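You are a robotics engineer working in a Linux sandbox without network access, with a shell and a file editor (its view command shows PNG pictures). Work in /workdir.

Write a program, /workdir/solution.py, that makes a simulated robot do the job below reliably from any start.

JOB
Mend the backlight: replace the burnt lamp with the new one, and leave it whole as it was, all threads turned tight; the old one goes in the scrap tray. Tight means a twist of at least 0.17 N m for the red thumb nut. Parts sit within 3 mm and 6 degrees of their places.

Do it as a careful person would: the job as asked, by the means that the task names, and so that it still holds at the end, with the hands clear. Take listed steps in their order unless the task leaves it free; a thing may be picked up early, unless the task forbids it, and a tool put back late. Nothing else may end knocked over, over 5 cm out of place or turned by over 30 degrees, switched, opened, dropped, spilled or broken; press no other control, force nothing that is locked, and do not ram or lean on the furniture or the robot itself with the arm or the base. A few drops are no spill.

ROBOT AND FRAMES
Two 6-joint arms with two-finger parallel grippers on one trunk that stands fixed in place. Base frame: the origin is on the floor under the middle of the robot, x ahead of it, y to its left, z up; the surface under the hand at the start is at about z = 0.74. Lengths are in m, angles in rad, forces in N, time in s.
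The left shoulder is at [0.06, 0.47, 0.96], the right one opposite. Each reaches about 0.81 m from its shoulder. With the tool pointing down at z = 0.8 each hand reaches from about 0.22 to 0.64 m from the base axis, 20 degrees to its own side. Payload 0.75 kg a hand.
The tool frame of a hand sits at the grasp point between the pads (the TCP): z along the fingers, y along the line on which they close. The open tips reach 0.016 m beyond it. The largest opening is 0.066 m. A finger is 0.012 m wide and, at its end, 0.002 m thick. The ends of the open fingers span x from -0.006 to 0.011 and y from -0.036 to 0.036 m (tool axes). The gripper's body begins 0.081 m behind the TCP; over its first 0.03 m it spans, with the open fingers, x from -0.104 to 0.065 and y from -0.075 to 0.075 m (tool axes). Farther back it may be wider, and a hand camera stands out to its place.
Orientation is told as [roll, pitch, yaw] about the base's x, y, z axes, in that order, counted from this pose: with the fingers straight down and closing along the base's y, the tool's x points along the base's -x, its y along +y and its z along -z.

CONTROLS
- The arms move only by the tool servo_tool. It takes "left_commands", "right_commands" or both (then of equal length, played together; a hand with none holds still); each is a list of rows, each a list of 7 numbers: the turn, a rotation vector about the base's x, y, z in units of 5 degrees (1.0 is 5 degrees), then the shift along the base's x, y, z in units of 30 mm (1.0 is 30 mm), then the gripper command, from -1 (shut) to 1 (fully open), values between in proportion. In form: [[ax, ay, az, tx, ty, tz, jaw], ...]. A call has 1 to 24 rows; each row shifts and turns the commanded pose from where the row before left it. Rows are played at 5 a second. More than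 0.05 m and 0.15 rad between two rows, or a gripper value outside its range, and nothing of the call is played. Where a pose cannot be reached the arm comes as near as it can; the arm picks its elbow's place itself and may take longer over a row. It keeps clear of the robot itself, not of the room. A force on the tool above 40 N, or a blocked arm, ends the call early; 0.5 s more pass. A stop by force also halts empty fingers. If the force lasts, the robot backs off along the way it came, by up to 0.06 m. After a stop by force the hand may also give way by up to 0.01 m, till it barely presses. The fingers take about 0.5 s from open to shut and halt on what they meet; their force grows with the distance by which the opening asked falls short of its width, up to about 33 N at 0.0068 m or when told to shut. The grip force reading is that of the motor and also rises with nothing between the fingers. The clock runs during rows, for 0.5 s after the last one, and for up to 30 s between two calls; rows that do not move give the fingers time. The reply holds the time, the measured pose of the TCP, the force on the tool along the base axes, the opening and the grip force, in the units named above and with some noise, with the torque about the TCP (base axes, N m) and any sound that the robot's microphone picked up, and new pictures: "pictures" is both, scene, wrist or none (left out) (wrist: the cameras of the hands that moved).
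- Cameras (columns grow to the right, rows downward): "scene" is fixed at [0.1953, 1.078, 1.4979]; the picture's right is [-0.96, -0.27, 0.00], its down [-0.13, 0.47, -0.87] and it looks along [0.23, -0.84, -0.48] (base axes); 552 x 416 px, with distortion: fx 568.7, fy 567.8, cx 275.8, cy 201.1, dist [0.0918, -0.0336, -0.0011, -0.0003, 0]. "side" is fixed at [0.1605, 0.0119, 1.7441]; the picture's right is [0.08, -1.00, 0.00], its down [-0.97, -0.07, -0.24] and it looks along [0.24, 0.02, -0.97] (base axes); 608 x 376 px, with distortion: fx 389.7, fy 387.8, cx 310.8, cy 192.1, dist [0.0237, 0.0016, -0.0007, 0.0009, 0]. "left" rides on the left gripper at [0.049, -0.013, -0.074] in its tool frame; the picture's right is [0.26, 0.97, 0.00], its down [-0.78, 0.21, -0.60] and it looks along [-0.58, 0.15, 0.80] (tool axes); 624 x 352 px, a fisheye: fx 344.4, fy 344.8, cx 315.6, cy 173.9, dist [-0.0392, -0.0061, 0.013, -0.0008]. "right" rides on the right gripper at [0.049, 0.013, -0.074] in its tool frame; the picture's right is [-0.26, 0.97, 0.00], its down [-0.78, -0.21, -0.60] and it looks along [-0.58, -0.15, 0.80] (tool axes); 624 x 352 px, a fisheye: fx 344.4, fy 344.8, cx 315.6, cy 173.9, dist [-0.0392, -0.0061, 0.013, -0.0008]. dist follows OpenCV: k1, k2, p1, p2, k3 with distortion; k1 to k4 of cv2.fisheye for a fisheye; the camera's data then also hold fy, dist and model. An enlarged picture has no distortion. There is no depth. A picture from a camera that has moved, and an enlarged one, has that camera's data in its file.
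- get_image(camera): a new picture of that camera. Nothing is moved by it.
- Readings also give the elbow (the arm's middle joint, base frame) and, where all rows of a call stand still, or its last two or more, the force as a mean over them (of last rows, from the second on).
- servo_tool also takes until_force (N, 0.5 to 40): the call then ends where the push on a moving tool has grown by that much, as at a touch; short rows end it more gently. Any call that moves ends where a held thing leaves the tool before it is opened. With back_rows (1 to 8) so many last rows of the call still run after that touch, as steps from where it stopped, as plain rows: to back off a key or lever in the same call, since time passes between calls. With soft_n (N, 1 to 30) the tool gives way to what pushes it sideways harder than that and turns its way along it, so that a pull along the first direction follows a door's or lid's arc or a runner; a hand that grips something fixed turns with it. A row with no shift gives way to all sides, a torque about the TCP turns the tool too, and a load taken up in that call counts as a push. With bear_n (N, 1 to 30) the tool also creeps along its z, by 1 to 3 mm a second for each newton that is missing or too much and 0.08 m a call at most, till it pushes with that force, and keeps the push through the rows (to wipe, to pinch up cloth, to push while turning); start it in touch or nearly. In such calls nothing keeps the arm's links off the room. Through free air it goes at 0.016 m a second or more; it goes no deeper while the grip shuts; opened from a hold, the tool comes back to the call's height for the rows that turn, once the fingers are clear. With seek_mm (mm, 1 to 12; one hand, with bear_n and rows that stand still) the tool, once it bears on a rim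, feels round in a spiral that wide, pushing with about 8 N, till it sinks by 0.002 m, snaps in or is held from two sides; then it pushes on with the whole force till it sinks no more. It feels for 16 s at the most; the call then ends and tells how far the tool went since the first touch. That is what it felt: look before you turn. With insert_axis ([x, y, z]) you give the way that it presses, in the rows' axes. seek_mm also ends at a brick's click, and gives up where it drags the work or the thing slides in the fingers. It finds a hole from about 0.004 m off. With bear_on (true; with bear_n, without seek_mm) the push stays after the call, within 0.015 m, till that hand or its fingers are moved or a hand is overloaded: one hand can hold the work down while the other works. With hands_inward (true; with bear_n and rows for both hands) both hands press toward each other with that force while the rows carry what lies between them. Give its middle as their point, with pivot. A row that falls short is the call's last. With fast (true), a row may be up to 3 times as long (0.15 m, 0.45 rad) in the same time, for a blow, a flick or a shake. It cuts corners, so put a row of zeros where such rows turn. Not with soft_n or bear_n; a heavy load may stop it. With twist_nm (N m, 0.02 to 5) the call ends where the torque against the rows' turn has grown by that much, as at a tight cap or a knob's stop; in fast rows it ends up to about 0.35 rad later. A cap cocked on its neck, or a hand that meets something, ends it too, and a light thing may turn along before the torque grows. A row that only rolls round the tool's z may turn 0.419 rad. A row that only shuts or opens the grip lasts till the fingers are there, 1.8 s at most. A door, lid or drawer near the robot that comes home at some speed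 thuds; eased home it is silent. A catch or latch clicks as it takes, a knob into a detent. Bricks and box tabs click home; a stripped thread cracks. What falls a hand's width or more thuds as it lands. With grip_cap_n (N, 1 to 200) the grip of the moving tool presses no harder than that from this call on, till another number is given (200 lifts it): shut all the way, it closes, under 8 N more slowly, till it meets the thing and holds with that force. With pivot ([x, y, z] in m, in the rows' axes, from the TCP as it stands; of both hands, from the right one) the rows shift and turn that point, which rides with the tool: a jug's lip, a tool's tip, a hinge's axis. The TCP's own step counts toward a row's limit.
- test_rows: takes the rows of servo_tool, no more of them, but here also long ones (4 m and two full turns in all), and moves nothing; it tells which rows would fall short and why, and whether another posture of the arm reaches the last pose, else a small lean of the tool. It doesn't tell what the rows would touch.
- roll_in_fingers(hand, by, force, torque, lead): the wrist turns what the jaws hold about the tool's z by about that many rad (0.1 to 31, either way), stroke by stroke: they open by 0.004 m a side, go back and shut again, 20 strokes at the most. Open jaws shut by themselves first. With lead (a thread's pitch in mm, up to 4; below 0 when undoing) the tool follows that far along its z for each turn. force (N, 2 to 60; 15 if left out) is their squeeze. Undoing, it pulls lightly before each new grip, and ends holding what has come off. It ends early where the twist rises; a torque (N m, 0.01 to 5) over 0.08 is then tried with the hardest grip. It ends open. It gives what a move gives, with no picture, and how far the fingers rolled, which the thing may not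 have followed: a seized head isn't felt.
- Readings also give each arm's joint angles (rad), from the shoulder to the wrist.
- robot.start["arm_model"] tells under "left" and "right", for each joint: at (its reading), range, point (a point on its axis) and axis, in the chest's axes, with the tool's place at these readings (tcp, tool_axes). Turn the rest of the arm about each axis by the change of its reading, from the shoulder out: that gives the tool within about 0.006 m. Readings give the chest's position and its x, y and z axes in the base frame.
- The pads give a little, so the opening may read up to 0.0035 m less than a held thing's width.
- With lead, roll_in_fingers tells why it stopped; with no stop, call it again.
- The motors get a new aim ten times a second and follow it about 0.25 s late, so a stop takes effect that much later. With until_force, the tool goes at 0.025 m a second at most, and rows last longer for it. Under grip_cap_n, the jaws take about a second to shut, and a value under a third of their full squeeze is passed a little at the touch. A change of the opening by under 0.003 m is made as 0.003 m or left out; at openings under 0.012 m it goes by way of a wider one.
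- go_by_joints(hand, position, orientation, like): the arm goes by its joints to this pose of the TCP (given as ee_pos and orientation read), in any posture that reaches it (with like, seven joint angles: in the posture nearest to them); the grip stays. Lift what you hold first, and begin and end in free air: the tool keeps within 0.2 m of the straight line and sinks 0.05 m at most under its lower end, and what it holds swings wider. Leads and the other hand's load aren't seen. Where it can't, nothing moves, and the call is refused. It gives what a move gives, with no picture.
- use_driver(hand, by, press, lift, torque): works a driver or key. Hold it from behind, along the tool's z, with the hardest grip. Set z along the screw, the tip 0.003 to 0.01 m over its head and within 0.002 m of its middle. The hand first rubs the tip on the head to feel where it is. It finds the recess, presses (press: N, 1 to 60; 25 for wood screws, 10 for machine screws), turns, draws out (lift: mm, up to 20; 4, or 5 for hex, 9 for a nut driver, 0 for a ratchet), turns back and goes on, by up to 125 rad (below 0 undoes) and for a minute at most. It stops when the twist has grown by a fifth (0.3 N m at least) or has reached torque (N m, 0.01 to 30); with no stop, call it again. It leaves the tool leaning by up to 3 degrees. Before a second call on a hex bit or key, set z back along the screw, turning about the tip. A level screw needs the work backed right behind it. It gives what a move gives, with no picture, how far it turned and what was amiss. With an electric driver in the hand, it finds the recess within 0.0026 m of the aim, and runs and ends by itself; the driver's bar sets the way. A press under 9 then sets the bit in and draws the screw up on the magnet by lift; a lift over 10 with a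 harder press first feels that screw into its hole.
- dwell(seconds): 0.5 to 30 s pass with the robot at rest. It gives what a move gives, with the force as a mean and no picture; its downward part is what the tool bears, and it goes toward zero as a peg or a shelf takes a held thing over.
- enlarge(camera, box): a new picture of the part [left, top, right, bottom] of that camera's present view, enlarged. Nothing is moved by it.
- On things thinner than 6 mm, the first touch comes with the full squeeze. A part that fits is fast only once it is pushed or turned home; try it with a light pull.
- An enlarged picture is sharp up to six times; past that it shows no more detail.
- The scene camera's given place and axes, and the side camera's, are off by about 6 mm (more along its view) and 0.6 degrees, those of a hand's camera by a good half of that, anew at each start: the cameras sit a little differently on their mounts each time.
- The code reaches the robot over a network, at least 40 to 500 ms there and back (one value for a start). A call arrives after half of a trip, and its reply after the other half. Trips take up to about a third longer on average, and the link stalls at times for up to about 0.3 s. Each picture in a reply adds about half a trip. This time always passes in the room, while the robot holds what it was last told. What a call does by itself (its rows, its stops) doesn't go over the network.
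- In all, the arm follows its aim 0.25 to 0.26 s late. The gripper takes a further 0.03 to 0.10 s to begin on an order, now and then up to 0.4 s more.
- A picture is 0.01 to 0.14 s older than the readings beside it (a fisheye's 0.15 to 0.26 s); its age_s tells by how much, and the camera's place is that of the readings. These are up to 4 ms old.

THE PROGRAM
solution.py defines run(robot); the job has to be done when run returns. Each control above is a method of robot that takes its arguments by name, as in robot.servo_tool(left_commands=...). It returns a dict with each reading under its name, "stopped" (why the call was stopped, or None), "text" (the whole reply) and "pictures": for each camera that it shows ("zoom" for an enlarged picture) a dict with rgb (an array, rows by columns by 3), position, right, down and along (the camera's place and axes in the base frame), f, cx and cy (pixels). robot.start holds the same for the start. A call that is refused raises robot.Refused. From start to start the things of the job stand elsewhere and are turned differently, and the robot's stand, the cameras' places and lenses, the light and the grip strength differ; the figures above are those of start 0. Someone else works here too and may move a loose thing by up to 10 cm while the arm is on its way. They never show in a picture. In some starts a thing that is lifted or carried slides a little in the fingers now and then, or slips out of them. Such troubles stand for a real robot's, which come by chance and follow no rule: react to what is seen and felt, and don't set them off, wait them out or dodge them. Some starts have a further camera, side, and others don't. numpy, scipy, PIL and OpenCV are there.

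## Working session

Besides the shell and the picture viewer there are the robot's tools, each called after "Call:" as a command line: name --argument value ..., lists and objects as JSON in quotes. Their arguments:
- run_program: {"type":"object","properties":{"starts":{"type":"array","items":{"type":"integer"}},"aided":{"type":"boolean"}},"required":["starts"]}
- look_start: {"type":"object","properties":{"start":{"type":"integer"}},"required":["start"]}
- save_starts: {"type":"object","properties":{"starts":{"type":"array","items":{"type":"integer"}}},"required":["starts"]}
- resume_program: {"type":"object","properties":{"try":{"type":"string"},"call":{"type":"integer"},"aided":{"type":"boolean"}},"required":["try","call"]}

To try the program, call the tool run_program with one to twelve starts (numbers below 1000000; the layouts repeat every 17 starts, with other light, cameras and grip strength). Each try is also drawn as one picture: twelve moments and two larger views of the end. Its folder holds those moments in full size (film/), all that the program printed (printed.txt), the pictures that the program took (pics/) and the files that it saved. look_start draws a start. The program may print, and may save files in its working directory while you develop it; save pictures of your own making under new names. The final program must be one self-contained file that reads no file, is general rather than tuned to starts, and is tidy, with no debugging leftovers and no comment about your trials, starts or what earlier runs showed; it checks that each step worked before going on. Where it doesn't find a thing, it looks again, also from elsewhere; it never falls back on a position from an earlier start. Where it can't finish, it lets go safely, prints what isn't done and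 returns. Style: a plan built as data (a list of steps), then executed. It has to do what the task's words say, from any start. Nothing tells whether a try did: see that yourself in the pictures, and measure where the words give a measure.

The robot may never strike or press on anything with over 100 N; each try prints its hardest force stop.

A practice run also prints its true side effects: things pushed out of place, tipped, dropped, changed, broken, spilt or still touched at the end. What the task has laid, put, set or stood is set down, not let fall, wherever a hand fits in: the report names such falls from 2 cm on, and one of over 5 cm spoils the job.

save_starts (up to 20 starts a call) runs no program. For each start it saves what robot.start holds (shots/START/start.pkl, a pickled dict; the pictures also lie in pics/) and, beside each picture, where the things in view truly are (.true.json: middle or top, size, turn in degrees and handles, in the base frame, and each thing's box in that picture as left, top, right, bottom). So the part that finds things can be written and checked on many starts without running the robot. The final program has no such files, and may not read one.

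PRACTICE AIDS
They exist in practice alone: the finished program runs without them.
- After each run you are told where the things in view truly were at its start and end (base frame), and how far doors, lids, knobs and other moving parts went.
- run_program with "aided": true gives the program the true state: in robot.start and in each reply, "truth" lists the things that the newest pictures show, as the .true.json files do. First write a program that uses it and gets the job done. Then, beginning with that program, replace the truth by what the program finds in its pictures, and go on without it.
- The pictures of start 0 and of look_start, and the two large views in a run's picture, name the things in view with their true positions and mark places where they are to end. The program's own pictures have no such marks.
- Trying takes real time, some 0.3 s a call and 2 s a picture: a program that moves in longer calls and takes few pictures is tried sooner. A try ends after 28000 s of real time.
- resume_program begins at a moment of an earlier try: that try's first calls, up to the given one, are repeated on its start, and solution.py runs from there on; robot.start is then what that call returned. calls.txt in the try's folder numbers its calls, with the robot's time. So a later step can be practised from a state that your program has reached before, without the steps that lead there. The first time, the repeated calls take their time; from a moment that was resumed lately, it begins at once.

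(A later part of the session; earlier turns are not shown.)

```bash
cd /workdir; ls; ls dev; wc -l dev/p*.py; cat build.sh; cat dev/p5_job.py
```

```text
__pycache__
build.sh
dev
mont.py
pics
rep.py
runs
shots
solution.py
start0
summ.py
view
a1.py
a10.py
a11.py
a12.py
a13.py
a14.py
a15.py
a16.py
a17.py
a18.py
a19.py
a2.py
a20.py
a21.py
a22.py
a23.py
a24.py
a3.py
a4.py
a5.py
a6.py
a7.py
a8.py
a9.py
base0.py
cal.py
dbg.py
dbg2.py
e1.py
e10.py
e11.py
e12.py
e13.py
e14.py
e15.py
e16.py
e17.py
e18.py
e19.py
e2.py
e20.py
e3.py
e4.py
e5.py
e6.py
e7.py
e8.py
e9.py
kin0.py
lib.py
p1_geom.py
p2_vis.py
p3_arm.old
p3_arm.py
p4_shapes.py
p5_job.py
plot.py
vis0.py
   92 dev/p1_geom.py
  211 dev/p2_vis.py
  323 dev/p3_arm.py
  191 dev/p4_shapes.py
  512 dev/p5_job.py
   11 dev/plot.py
 1340 total
#!/bin/bash
# usage: build.sh "python lines" [state.pkl] [experiment.py]
cd /workdir; cat dev/p1_geom.py dev/p2_vis.py dev/p3_arm.py dev/p4_shapes.py dev/p5_job.py dev/dbg.py dev/dbg2.py $3 > solution.py
echo "$1" >> solution.py
if [ -n "$2" ]; then echo "STATE='$(base64 -w0 $2)'" >> solution.py; python3 -c "import pickle;print('resume at call',pickle.load(open('$2','rb'))['n'])"; fi
python3 -m py_compile solution.py


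# ---------------------------------------------------------------- the job

BOARD = 0.748  # top of the kit's board; both arms are calibrated against it
BOARD_HALF, BOARD_SHIFT = (0.160, 0.340), -0.230  # the board, in the frame of its rails
CRUISE = BOARD + 0.125
FINGERTIPS = DOWN @ shift(-PAD, 0, -TIP)  # the tool, from an upright frame between its fingertips
LOOKOUTS = [(0.43, -0.10), (0.43, 0.22), (0.43, -0.28), (0.43, 0.02), (0.52, 0.12), (0.52, -0.14),
            (0.43, 0.40), (0.33, 0.10), (0.33, -0.15), (0.52, 0.34)]
STUDIES = [(0.28, 0.0, 0.0), (0.22, -0.8, 0.0), (0.22, 1.4, 0.15), (0.20, 0.3, -0.15)]  # distance, yaw, pitch
THREAD, SWING = 0.006, 2.8  # how far a nut rises till it is free; the wrist's roll to either side


class Job:
    def __init__(self, robot):
        self.left, self.right = Arm(robot, "left"), Arm(robot, "right")
        self.base = Thing("backlight", whole_outline, brown, BASE, PILE_TOP, 0.024, patch=PLATE)
        self.rails = Thing("rails", rails_outline, wooden, RAILS, RAIL_TOP, patch=(RAILS[0], 0.005), offsets=(-RAILS[1], RAILS[1]))
        self.tray = Thing("scrap tray", tray_outline, yellow, TRAY, TRAY_TOP)
        self.new = Thing("new lamp", new_outline, bright, LAMP, LAMP_TOP, seat=shift(z=BASE_TOP))
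        self.burnt = Thing("burnt lamp", burnt_outline, brown, LAMP, LAMP_TOP, seat=shift(z=BASE_TOP))
        self.pile = Thing("pile of frames", pile_outline, brown, PLATE, PILE, 0.005, seat=shift(z=BASE_TOP))
        self.near_nut, self.far_nut = (Thing("thumb nut", nut_outline, red, NUT, NUT_TOP, seat=shift(x, 0, PILE_TOP))
                                       for x in (-STUD, STUD))
        self.dress_base(True)
        self.rails.blocks = [(shift(y=y), (RAILS[0], 0.004), RAIL_TOP) for y in self.rails.offsets]
        self.things = [self.base, self.rails, self.tray, self.new, self.burnt, self.pile, self.near_nut, self.far_nut]
        for part in (self.burnt, self.pile, self.near_nut, self.far_nut):
            part.mounted = True
        self.active, self.home, self.work, self.shelf = None, None, None, None
        self.reserved, self.blocked = [], []  # bodies for places to be kept free, and for places found taken

    # -- what lies where

    def loose(self, apart_from=None):
        held = (self.left.held, self.right.held, apart_from)
        return [t for t in self.things if t.place is not None and not (t.mounted or t.lost or t in held)]

    def bodies(self, apart_from=None):
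        return [body for thing in self.loose(apart_from) for body in thing.bodies(thing.place)] + self.blocked

    def board(self):
        """An upright frame at the board's middle, its y toward the rails."""
        rails = self.rails.level() @ turn(z=np.pi * (np.cos(yaw_of(self.rails.place)) < 0))
        return level(np.r_[apply(rails, (0, BOARD_SHIFT, 0))[:2], BOARD], yaw_of(rails))

    def spot(self, thing, cost, yaws=(0, np.pi / 4, np.pi / 2, -np.pi / 4), bodies=None, ample=0.025):
        """The place on the board that best joins room for the thing with a low cost."""
        board, best = self.board(), (np.inf, None)
        grid = np.dstack(np.meshgrid(np.arange(-0.15, 0.071, 0.005), np.arange(-0.33, 0.331, 0.005))).reshape(-1, 2)
        points = grid @ board[:2, :2].T + board[:2, 3]
        bodies = self.bodies(thing) + self.reserved if bodies is None else bodies
        for yaw in yaws:
            margin = (BOARD_HALF - np.abs(grid) - np.abs(rotmat((0, 0, yaw - yaw_of(board)))[:2, :2]) @ thing.half).min(1)
            space = np.minimum(room(thing, points, yaw, bodies), margin + 0.01)
            score = cost(points) - 6 * np.minimum(space, ample) - 20 * np.minimum(space, 0.008)
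            if score.min() < best[0]:
                best = score.min(), level(np.r_[points[score.argmin()], BOARD], yaw)
        return best[1]

    @staticmethod
    def strain(arm, points, limit):
        """A cost for points that lie farther from the shoulder than the limit, or too near it."""
        reach = np.linalg.norm(points - arm.points[1][:2] - arm.errors[6:8], axis=1)
        return 8 * np.maximum(reach - limit, 0) + 8 * np.maximum(0.3 - reach, 0)

    def spot_near(self, thing, place, arm):
        return self.spot(thing, lambda points: np.linalg.norm(points - place[:2, 3], axis=1) / 3 + self.strain(arm, points, 0.53))

    def spot_between(self, thing, bodies):
        """A place that both hands reach."""
        return self.spot(thing, lambda points: sum(self.strain(arm, points, 0.562) for arm in (self.left, self.right)),
                         bodies=bodies)

    # -- looking

    def use(self, arm):
        """Gets the other arm out of the way."""
        other = self.right if arm is self.left else self.left
        if self.active is not arm:
            self.park(other)
            self.active = arm
        if arm.adrift:
            arm.rise(CRUISE + 0.03)
            arm.wake(arm.q)
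        return arm

    def park(self, arm):
        side = np.sign(arm.points[1][1])
        goal = shift(0.31, side * 0.30, 1.06) @ DOWN
        if arm.adrift and arm.tool[2, 3] > CRUISE:
            arm.wake(arm.posture(goal))
        else:
            arm.travel(goal, CRUISE, 0.2)

    def nearer(self, point):
        return min((self.left, self.right), key=lambda arm: arm.reach(point))

    def find(self, thing):
        """Looks for the thing from one lookout after another, first from over its last place."""
        points = [np.r_[point, BOARD] for point in LOOKOUTS]
        if thing.place is not None:
            points.sort(key=lambda point: norm(point - thing.place[:3, 3]))
            points.insert(0, np.r_[thing.place[:2, 3], BOARD])
        elif thing is self.rails:
            points.sort(key=lambda point: abs(point[1] - self.base.place[1, 3] - 0.2))
        for number, point in enumerate(points):
            arm = self.use(self.nearer(point))
            arm.travel(arm.overlook(point, 0.3 if thing.round else 0.42, 0.0), CRUISE, 0.2)
            fit = thing.search(arm.look(BOX_WIDE), BOARD, self.loose(thing))
            if fit is not None and self.confirm(thing, fit.place):
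                return
        raise Failed("the %s is nowhere to be seen" % thing.name)

    def confirm(self, thing, place):
        """Takes a closer look at what seems to be the thing."""
        arm = self.use(self.left if thing is self.base else self.nearer(place[:3, 3]))
        distance = 0.36 if thing is self.rails else 0.12 + 1.5 * thing.half[0]
        arm.travel(arm.overlook(place[:3, 3], distance, arm.heading(place[:3, 3])), CRUISE, 0.2)
        if not arm.knows_seat:
            arm.learn_seat()
        view = arm.look(BOX_WIDE)
        fit = thing.fit(view, thing.fit(view, place, 0.012, 0.006).place, 0.002)
        if fit.good(0.7):
            thing.take_place(fit.place)
        return fit.good(0.7)

    def sight(self, arm, thing, doubt=0.003, view=None):
        """Fits the thing where it should be; it counts as lost if it is not there."""
        view = view or arm.look()
        fit = thing.fit(view, thing.place, doubt, 0.0003 if thing.round else 0.002)
        if not fit.good(0.8):
            fit = thing.fit(view, thing.fit(view, thing.place, 0.01, 0.003).place, 0.002)
        if not fit.good(0.65):
            thing.lost = True
            raise Failed("the %s is not where it was" % thing.name)
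        thing.take_place(fit.place)
        return view

    def study(self, arm, thing, studies, doubt=0.0):
        """Calibrates the arm by looking at a thing that stands level on the board."""
        self.use(arm)
        thing.place = level(np.r_[thing.place[:2, 3], BOARD], yaw_of(thing.place))
        point = apply(thing.place, (0, 0, thing.top / 2))
        for distance, yaw, pitch in studies:
            goal = arm.overlook(point, distance, arm.heading(point) + yaw, pitch)
            if goal is not None:
                arm.travel(goal, CRUISE + 0.02)
                if not arm.knows_seat:
                    arm.learn_seat()
                view = arm.look()
                fit = view.fit(thing.outline, thing.place, spread(doubt, 0, 0, 5 * doubt))
                if not fit.good(0.65, 40):
                    thing.lost = True
                    arm.loosen()
                    raise Failed("the %s is not where it was" % thing.name)
                arm.learn(view.slopes, fit)

    # -- gripping and carrying

    def tool_for(self, arm, thing, place, hold, bend=0.55):
        """The tool's pose that puts the held thing there with little roll of the wrist, or None."""
        goals = [(place @ turn(z=spin) @ inv(hold)) for spin in thing.spins]
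        rolls = [(abs(q[5] - arm.q[5]) + abs(q[5]) / 2, n) for n, q in enumerate(arm.posture(goal, bend) for goal in goals) if q is not None]
        return goals[min(rolls)[1]] if rolls else None

    def choose_grip(self, arm, thing, goal=None, leans=(0, 0.09, 0.18, 0.27)):
        """The most upright hold that reaches the thing and the goal, as the tool's pose in the thing's frame."""
        place, bodies = thing.level(), [] if thing.mounted else self.bodies(thing)
        for lean in leans:
            options = []
            for spin in thing.spins:
                grip = turn(z=spin) @ shift(z=thing.grip + 0.006 * lean) @ turn(y=-lean) @ FINGERTIPS
                q = arm.posture(place @ grip, 0.85)
                if q is not None and (goal is None or self.tool_for(arm, thing, goal, inv(grip), 0.85) is not None):
                    space = room(thing, place[None, :2, 3], yaw_of(place) + spin, bodies)[0]
                    options.append((abs(q[5]) - 150 * min(space, 0.015), spin, grip))
            if options:
                return min(options)[2]
        return None

    def headroom(self, arm, goal):
        """A height for the TCP that clears all things near its way to the goal."""
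        way = np.linspace(arm.tool[:2, 3], goal[:2, 3], 20)
        tops = [top for body, half, top in self.bodies() if gaps(way, 0, (0, 0), body, half).min() < 0.1]
        return BOARD + max(tops, default=0) + 0.042

    def locate(self, arm, thing, doubt):
        if thing.mounted:
            self.sight(arm, self.base, doubt)
            thing.place = self.base.place @ thing.seat
        else:
            self.sight(arm, thing, doubt)

    def grip(self, arm, thing, grip):
        """Comes down on the thing in two stages, looking at it from each, and shuts the fingers."""
        self.use(arm)
        over = thing.top - thing.grip + (NUT_TOP if thing is self.base else 0)
        arm.travel(shift(z=over + 0.055) @ thing.level() @ grip, CRUISE)
        self.locate(arm, thing, 0.005)
        arm.jaws(2 * (thing.half[1] + SPARE))
        arm.glide(arm.nearest(shift(z=min(over, PILE) + 0.012) @ thing.level() @ grip), 0.06)
        self.locate(arm, thing, 0.002)
        goal = thing.level() @ grip
        arm.settle(arm.nearest(shift(z=arm.tool[2, 3] - goal[2, 3]) @ goal), 0.002, 0.01, 5)
        arm.glide(goal, 0.04)
        arm.settle(goal, 0.001, tries=6)
        self.shut(arm, thing, grip)

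    def shut(self, arm, thing, grip):
        arm.relax()
        arm.jaws(0.0)
        if abs(arm.width - 2 * min(thing.half[1], PLATE[1]) + 0.001) > 0.004:
            raise Failed("the fingers missed the %s" % thing.name)
        along = (inv(arm.tool) @ thing.place)[:3, 3] - inv(grip)[:3, 3]
        arm.held, arm.hold = thing, pose(along * [1, 0, 1]) @ inv(grip)

    def lift(self, arm, height):
        arm.glide(arm.nearest(shift(z=height) @ arm.tool), 0.025)
        arm.held.mounted = False
        self.check_hold(arm)

    def check_hold(self, arm, box=BOX_WIDE):
        """Sees that the thing is still in the fingers, and how it sits there."""
        view = arm.look(box)
        if arm.width < 2 * arm.held.half[1] - 0.006 or not arm.in_hand(view, 0.003).good(0.5):
            raise Failed("the %s has slipped" % arm.held.name)
        return view

    def release(self, arm):
        thing = arm.held
        thing.place, arm.held = arm.tool @ arm.hold, None
        arm.relax()
        arm.jaws(2 * (thing.half[1] + SPARE))
        arm.glide(arm.nearest(shift(z=thing.top + 0.045) @ arm.tool), 0.05)

    def carry(self, arm, place, height):
        """Takes the held thing to that height over the place."""
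        goal = self.tool_for(arm, arm.held, place, arm.hold)
        if goal is None:
            raise Failed("the %s hand cannot take the %s there" % (arm.side, arm.held.name))
        arm.travel(shift(z=height) @ goal, self.headroom(arm, goal), 0.1)

    def set_down(self, arm, place):
        thing = arm.held
        self.carry(arm, place, 0.015)
        self.check_hold(arm)
        if arm.press(self.tool_for(arm, thing, place, arm.hold, 0.42), 0.004) > 0.009:
            self.blocked.append((place, thing.half, thing.top))
            raise Failed("something lies under the %s" % thing.name)
        self.release(arm)
        thing.place[2, 3] = place[2, 3]
        self.sight(arm, thing)

    def bring(self, thing, place, arm):
        """Has this arm pick the thing up for the place; the other hands it over where it must."""
        if self.choose_grip(arm, thing, place) is None:
            other, between = self.right if arm is self.left else self.left, self.spot_between(thing, self.bodies(thing))
            self.pick(other, thing, between)
            self.set_down(other, between)
        self.pick(arm, thing, place)

    def pick(self, arm, thing, goal):
        grip = self.choose_grip(arm, thing, goal)
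        if grip is None:
            raise Failed("the %s is out of reach" % thing.name)
        self.grip(arm, thing, grip)
        self.lift(arm, 0.07 if thing is self.pile and thing.mounted else 0.015)

    # -- the steps

    def find_backlight(self):
        for arm in (self.left, self.right):
            self.park(arm)
        if self.base.place is None:
            self.find(self.base)
        self.base.place = self.base.place @ turn(z=np.pi * (self.base.place[1, 0] > 0))

    def calibrate(self):
        self.study(self.left, self.base, STUDIES)
        self.study(self.right, self.base, STUDIES[:2])

    def find_the_rest(self):
        for thing in (self.tray, self.new, self.rails):
            if thing.place is None:
                self.find(thing)
                if thing is self.tray and self.nearer(thing.place[:3, 3]) is self.right:
                    self.study(self.right, self.tray, STUDIES[1:3], 0.01)

    def lay_out(self):
        """Chooses where the backlight is worked on and where its frames rest meanwhile."""
        self.home, yaw = self.base.level(), yaw_of(self.base.place)
        ends = [self.home[:2, 0] * x for x in (-STUD, STUD)]
        fixed = [body for thing in (self.rails, self.tray) for body in thing.bodies(thing.place)]
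        self.work = self.spot(self.base, lambda points: np.linalg.norm(points - self.home[:2, 3], axis=1) / 2 + sum(
            self.strain(self.left, points + end, 0.53) for end in ends), [yaw], fixed, 0.015)
        self.reserved = self.base.bodies(self.work)
        rails, far = self.board() @ shift(y=-BOARD_SHIFT, z=RAIL_TOP), np.arange(-0.11, 0.101, 0.005)
        places = [rails @ shift(x, y) @ turn(z=-np.pi / 2) for x in far for y in (0, 0.008, 0.016)]
        points = np.array([place[:2, 3] for place in places])
        space = room(self.pile, points, yaw_of(places[0]), self.reserved)
        cost = np.linalg.norm(points - self.work[:2, 3], axis=1) + self.strain(self.left, points, 0.52)
        self.shelf = places[(cost - 6 * np.minimum(space, 0.025)).argmin()]
        between = self.spot_between(self.burnt, fixed + self.reserved)
        self.reserved = self.reserved + self.pile.bodies(self.shelf) + self.burnt.bodies(between)

    def lay_lamp_ready(self):
        way = [body for t in (0, 0.33, 0.67) for body in self.base.bodies(pose(t * (self.work - self.home)[:3, 3]) @ self.home)]
        place = self.spot(self.new, lambda points: np.linalg.norm(points - self.work[:2, 3], axis=1) / 3 + self.strain(
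            self.left, points, 0.5), bodies=self.bodies(self.new) + self.reserved + way)
        self.bring(self.new, place, self.left)
        self.set_down(self.left, place)

    def slide_backlight(self, goal, within):
        arm = self.left
        for _ in range(4):
            miss = gap(self.base.level(), goal)
            if norm(miss[:2]) < within and abs(miss[5]) < 8 * within:
                return
            grip = self.choose_grip(arm, self.base, goal)
            if grip is None:
                raise Failed("the backlight is out of reach")
            self.grip(arm, self.base, grip)
            arm.shove(shift(z=self.base.place[2, 3] - goal[2, 3]) @ goal @ inv(arm.hold))
            self.release(arm)
            self.sight(arm, self.base, 0.004)
        raise Failed("the backlight does not stay where it is put")

    def draw_near(self):
        self.slide_backlight(self.work, 0.006)
        self.left.loosen()
        self.study(self.left, self.base, STUDIES[1:])

    def push_back(self):
        self.slide_backlight(self.home, 0.002)

    def nut_height(self, nut, guess, view=None):
        """Sights the backlight and the nut on it; tells how far the nut stands over the frame."""
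        view = self.sight(self.left, self.base, 0.002, view)
        view.doubt = spread(1e-5, 1e-5, 1e-5, 1e-5)
        fit = nut.fit(view, self.base.place @ nut.seat @ shift(z=guess), 0.0002)
        if not fit.good(0.6):
            raise Failed("the thumb nut is not to be seen on its stud")
        return (inv(self.base.place @ nut.seat) @ fit.place)[2, 3]

    def round_nut(self, nut, height):
        """The tool's pose, as it is rolled now, with its axis on the stud and the fingers round the nut."""
        point = apply(self.base.place @ nut.seat, (0, 0, height + nut.grip + TIP))
        return level(point, yaw_of(self.left.tool @ DOWN)) @ DOWN

    def straddle(self, nut, roll):
        arm, point = self.use(self.left), apply(self.base.place @ nut.seat, (0, 0, 0.055))
        arm.travel(level(point, arm.heading(point) + roll) @ DOWN, CRUISE)
        arm.jaws(2 * (NUT[1] + SPARE))
        height = self.nut_height(nut, THREAD / 2)
        arm.settle(self.round_nut(nut, height + 0.02), 0.0015, 0.004)
        arm.glide(self.round_nut(nut, height), 0.04)
        return self.nut_height(nut, height)

    def stroke(self, nut, height, roll):
        """Turns the nut by one swing of the wrist and swings back; tells the nut's new height."""
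        arm = self.left
        arm.settle(self.round_nut(nut, height), 0.001)
        arm.jaws(0.0)
        arm.roll(roll)
        arm.jaws(2 * (NUT[1] + SPARE))
        arm.roll(-roll)
        return self.nut_height(nut, height + 0.0003 * roll)

    def take_off_nut(self, nut):
        arm = self.left
        if nut.mounted:
            height = self.straddle(nut, -SWING)
            heights = [height]
            while sum(height > THREAD - 0.001 for height in heights) < 3:
                if len(heights) > 14:
                    raise Failed("the thumb nut does not come off")
                heights.append(self.stroke(nut, heights[-1], SWING))
            nut.place = level(apply(self.base.place @ nut.seat, (0, 0, THREAD)), yaw_of(arm.tool @ DOWN))
            grip = shift(z=nut.grip) @ FINGERTIPS
            arm.settle(nut.place @ grip, 0.0008)
            self.shut(arm, nut, grip)
            self.lift(arm, 0.015)
            self.set_down(arm, self.spot_near(nut, nut.place, arm))

    def dress_base(self, whole):
        """Sets how the base looks and what of it is in a hand's way, with its frames or without."""
        base = self.base
        base.outline, base.colour, base.patch, base.top = (
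            (whole_outline, brown, PLATE, PILE_TOP) if whole else (base_edges, dark, BASE, BASE_TOP))
        tower = (PLATE, PILE_TOP + THREAD + NUT_TOP) if whole else ((STUD + 0.003, 0.003), STUD_TOP)
        base.blocks = [(np.eye(4), BASE, BASE_TOP), (np.eye(4), *tower)]

    def take_off_pile(self):
        if self.pile.mounted:
            self.pile.place = self.base.place @ self.pile.seat
            self.pick(self.left, self.pile, self.shelf)
            self.dress_base(False)
            self.set_down(self.left, self.shelf)

    def scrap_lamp(self):
        if self.burnt.mounted:
            self.burnt.place = self.base.place @ self.burnt.seat
        arm, floor = self.nearer(self.tray.place[:3, 3]), shift(z=TRAY_FLOOR)
        self.bring(self.burnt, self.tray.level() @ floor, arm)
        self.carry(arm, self.tray.level(), 0.07)
        self.sight(arm, self.tray, 0.005, self.check_hold(arm))
        self.set_down(arm, self.tray.level() @ floor)
        if not self.tray.covers(self.burnt.place):
            raise Failed("the burnt lamp is not in the tray")

    def lower_on(self, arm, hover, depth, beyond, watch):
        """Lines the held part up over its seat and lowers it; tells how far above the seat it stopped."""
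        thing = arm.held
        for _ in range(2):
            view = self.check_hold(arm)
            if watch:
                self.sight(arm, self.base, 0.002, view)
            goal = self.tool_for(arm, thing, self.base.place @ thing.seat, arm.hold, 0.42)
            arm.settle(shift(z=hover) @ goal, 0.0005, 0.0015)
        return arm.press(shift(z=depth) @ goal, beyond) + depth

    def fit_lamp(self):
        arm, lamp = self.left, self.new
        self.pick(arm, lamp, self.base.place @ lamp.seat)
        self.carry(arm, self.base.place @ lamp.seat, 0.075)
        self.sight(arm, self.base, 0.003, self.check_hold(arm))
        self.carry(arm, self.base.place @ lamp.seat, 0.012)
        for _ in range(5):
            if self.lower_on(arm, 0.011, 0.0, 0.004, True) < 0.003:
                break
            arm.glide(shift(z=0.006) @ arm.tool, 0.03)
        else:
            raise Failed("the new lamp does not go on its pins")
        self.release(arm)
        view = self.sight(arm, self.base)
        self.sight(arm, lamp, 0.002, view)
        self.check_seated(lamp)

    def check_seated(self, part):
        miss = inv(self.base.place @ part.seat) @ part.place
        if norm(miss[:3, 3]) > 0.002 or abs(wrap(yaw_of(miss), np.pi)) > 0.04:
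            raise Failed("the %s does not sit in its place" % part.name)
        part.mounted = True

    def clear_hands(self):
        for arm in (self.left, self.right):
            arm.jaws(OPEN)
            self.park(arm)

    # -- troubles

    def let_go(self):
        """Sets down what a hand holds, frees the hands and lifts them."""
        for arm in (self.left, self.right):
            thing = arm.held
            if thing is not None and arm.width < 2 * min(thing.half[1], PLATE[1]) - 0.006:
                thing.place, thing.lost, thing.mounted, arm.held = arm.tool @ arm.hold, True, False, None
            elif thing is self.base or thing is not None and thing.mounted:
                self.release(arm)
            elif thing is not None:
                self.use(arm)
                self.set_down(arm, self.shelf if thing is self.pile else self.spot_near(thing, arm.tool, arm))
            if arm.tool[2, 3] < CRUISE:
                arm.jaws(min(arm.width + 2 * SPARE, OPEN))
                arm.rise(CRUISE, 0.05)
            arm.jaws(OPEN)

    def recover(self):
        self.let_go()
        for thing in self.things:
            if thing.lost:
                self.find(thing)

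    def attempt(self, what, step, names):
        """Does a step; after a trouble it puts things in order and tries the step again."""
        for number in range(6):
            try:
                if number:
                    self.recover()
                step(self, *(getattr(self, name) for name in names))
                return True
            except (Failed, self.left.robot.Refused) as trouble:
                print("%s: %s" % (what, trouble))
        return False


PLAN = [
    ("find the backlight", Job.find_backlight),
    ("calibrate the arms", Job.calibrate),
    ("find the other things", Job.find_the_rest),
    ("lay out the work", Job.lay_out),
    ("lay the new lamp ready", Job.lay_lamp_ready),
    ("draw the backlight within easy reach", Job.draw_near),
    ("take off the near thumb nut", Job.take_off_nut, "near_nut"),
    ("take off the far thumb nut", Job.take_off_nut, "far_nut"),
    ("lift the frames off the studs", Job.take_off_pile),
    ("put the burnt lamp in the scrap tray", Job.scrap_lamp),
    ("set the new lamp on its pins", Job.fit_lamp),
    ("clear the hands", Job.clear_hands),
]


def run(robot):
    job = Job(robot)
    for number, (what, step, *names) in enumerate(PLAN):
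        if not job.attempt(what, step, names):
            job.attempt("let go", Job.let_go, ())
            print("Not done:", "; ".join(entry[0] for entry in PLAN[number:]))
            return
    print("The backlight is mended.")
```

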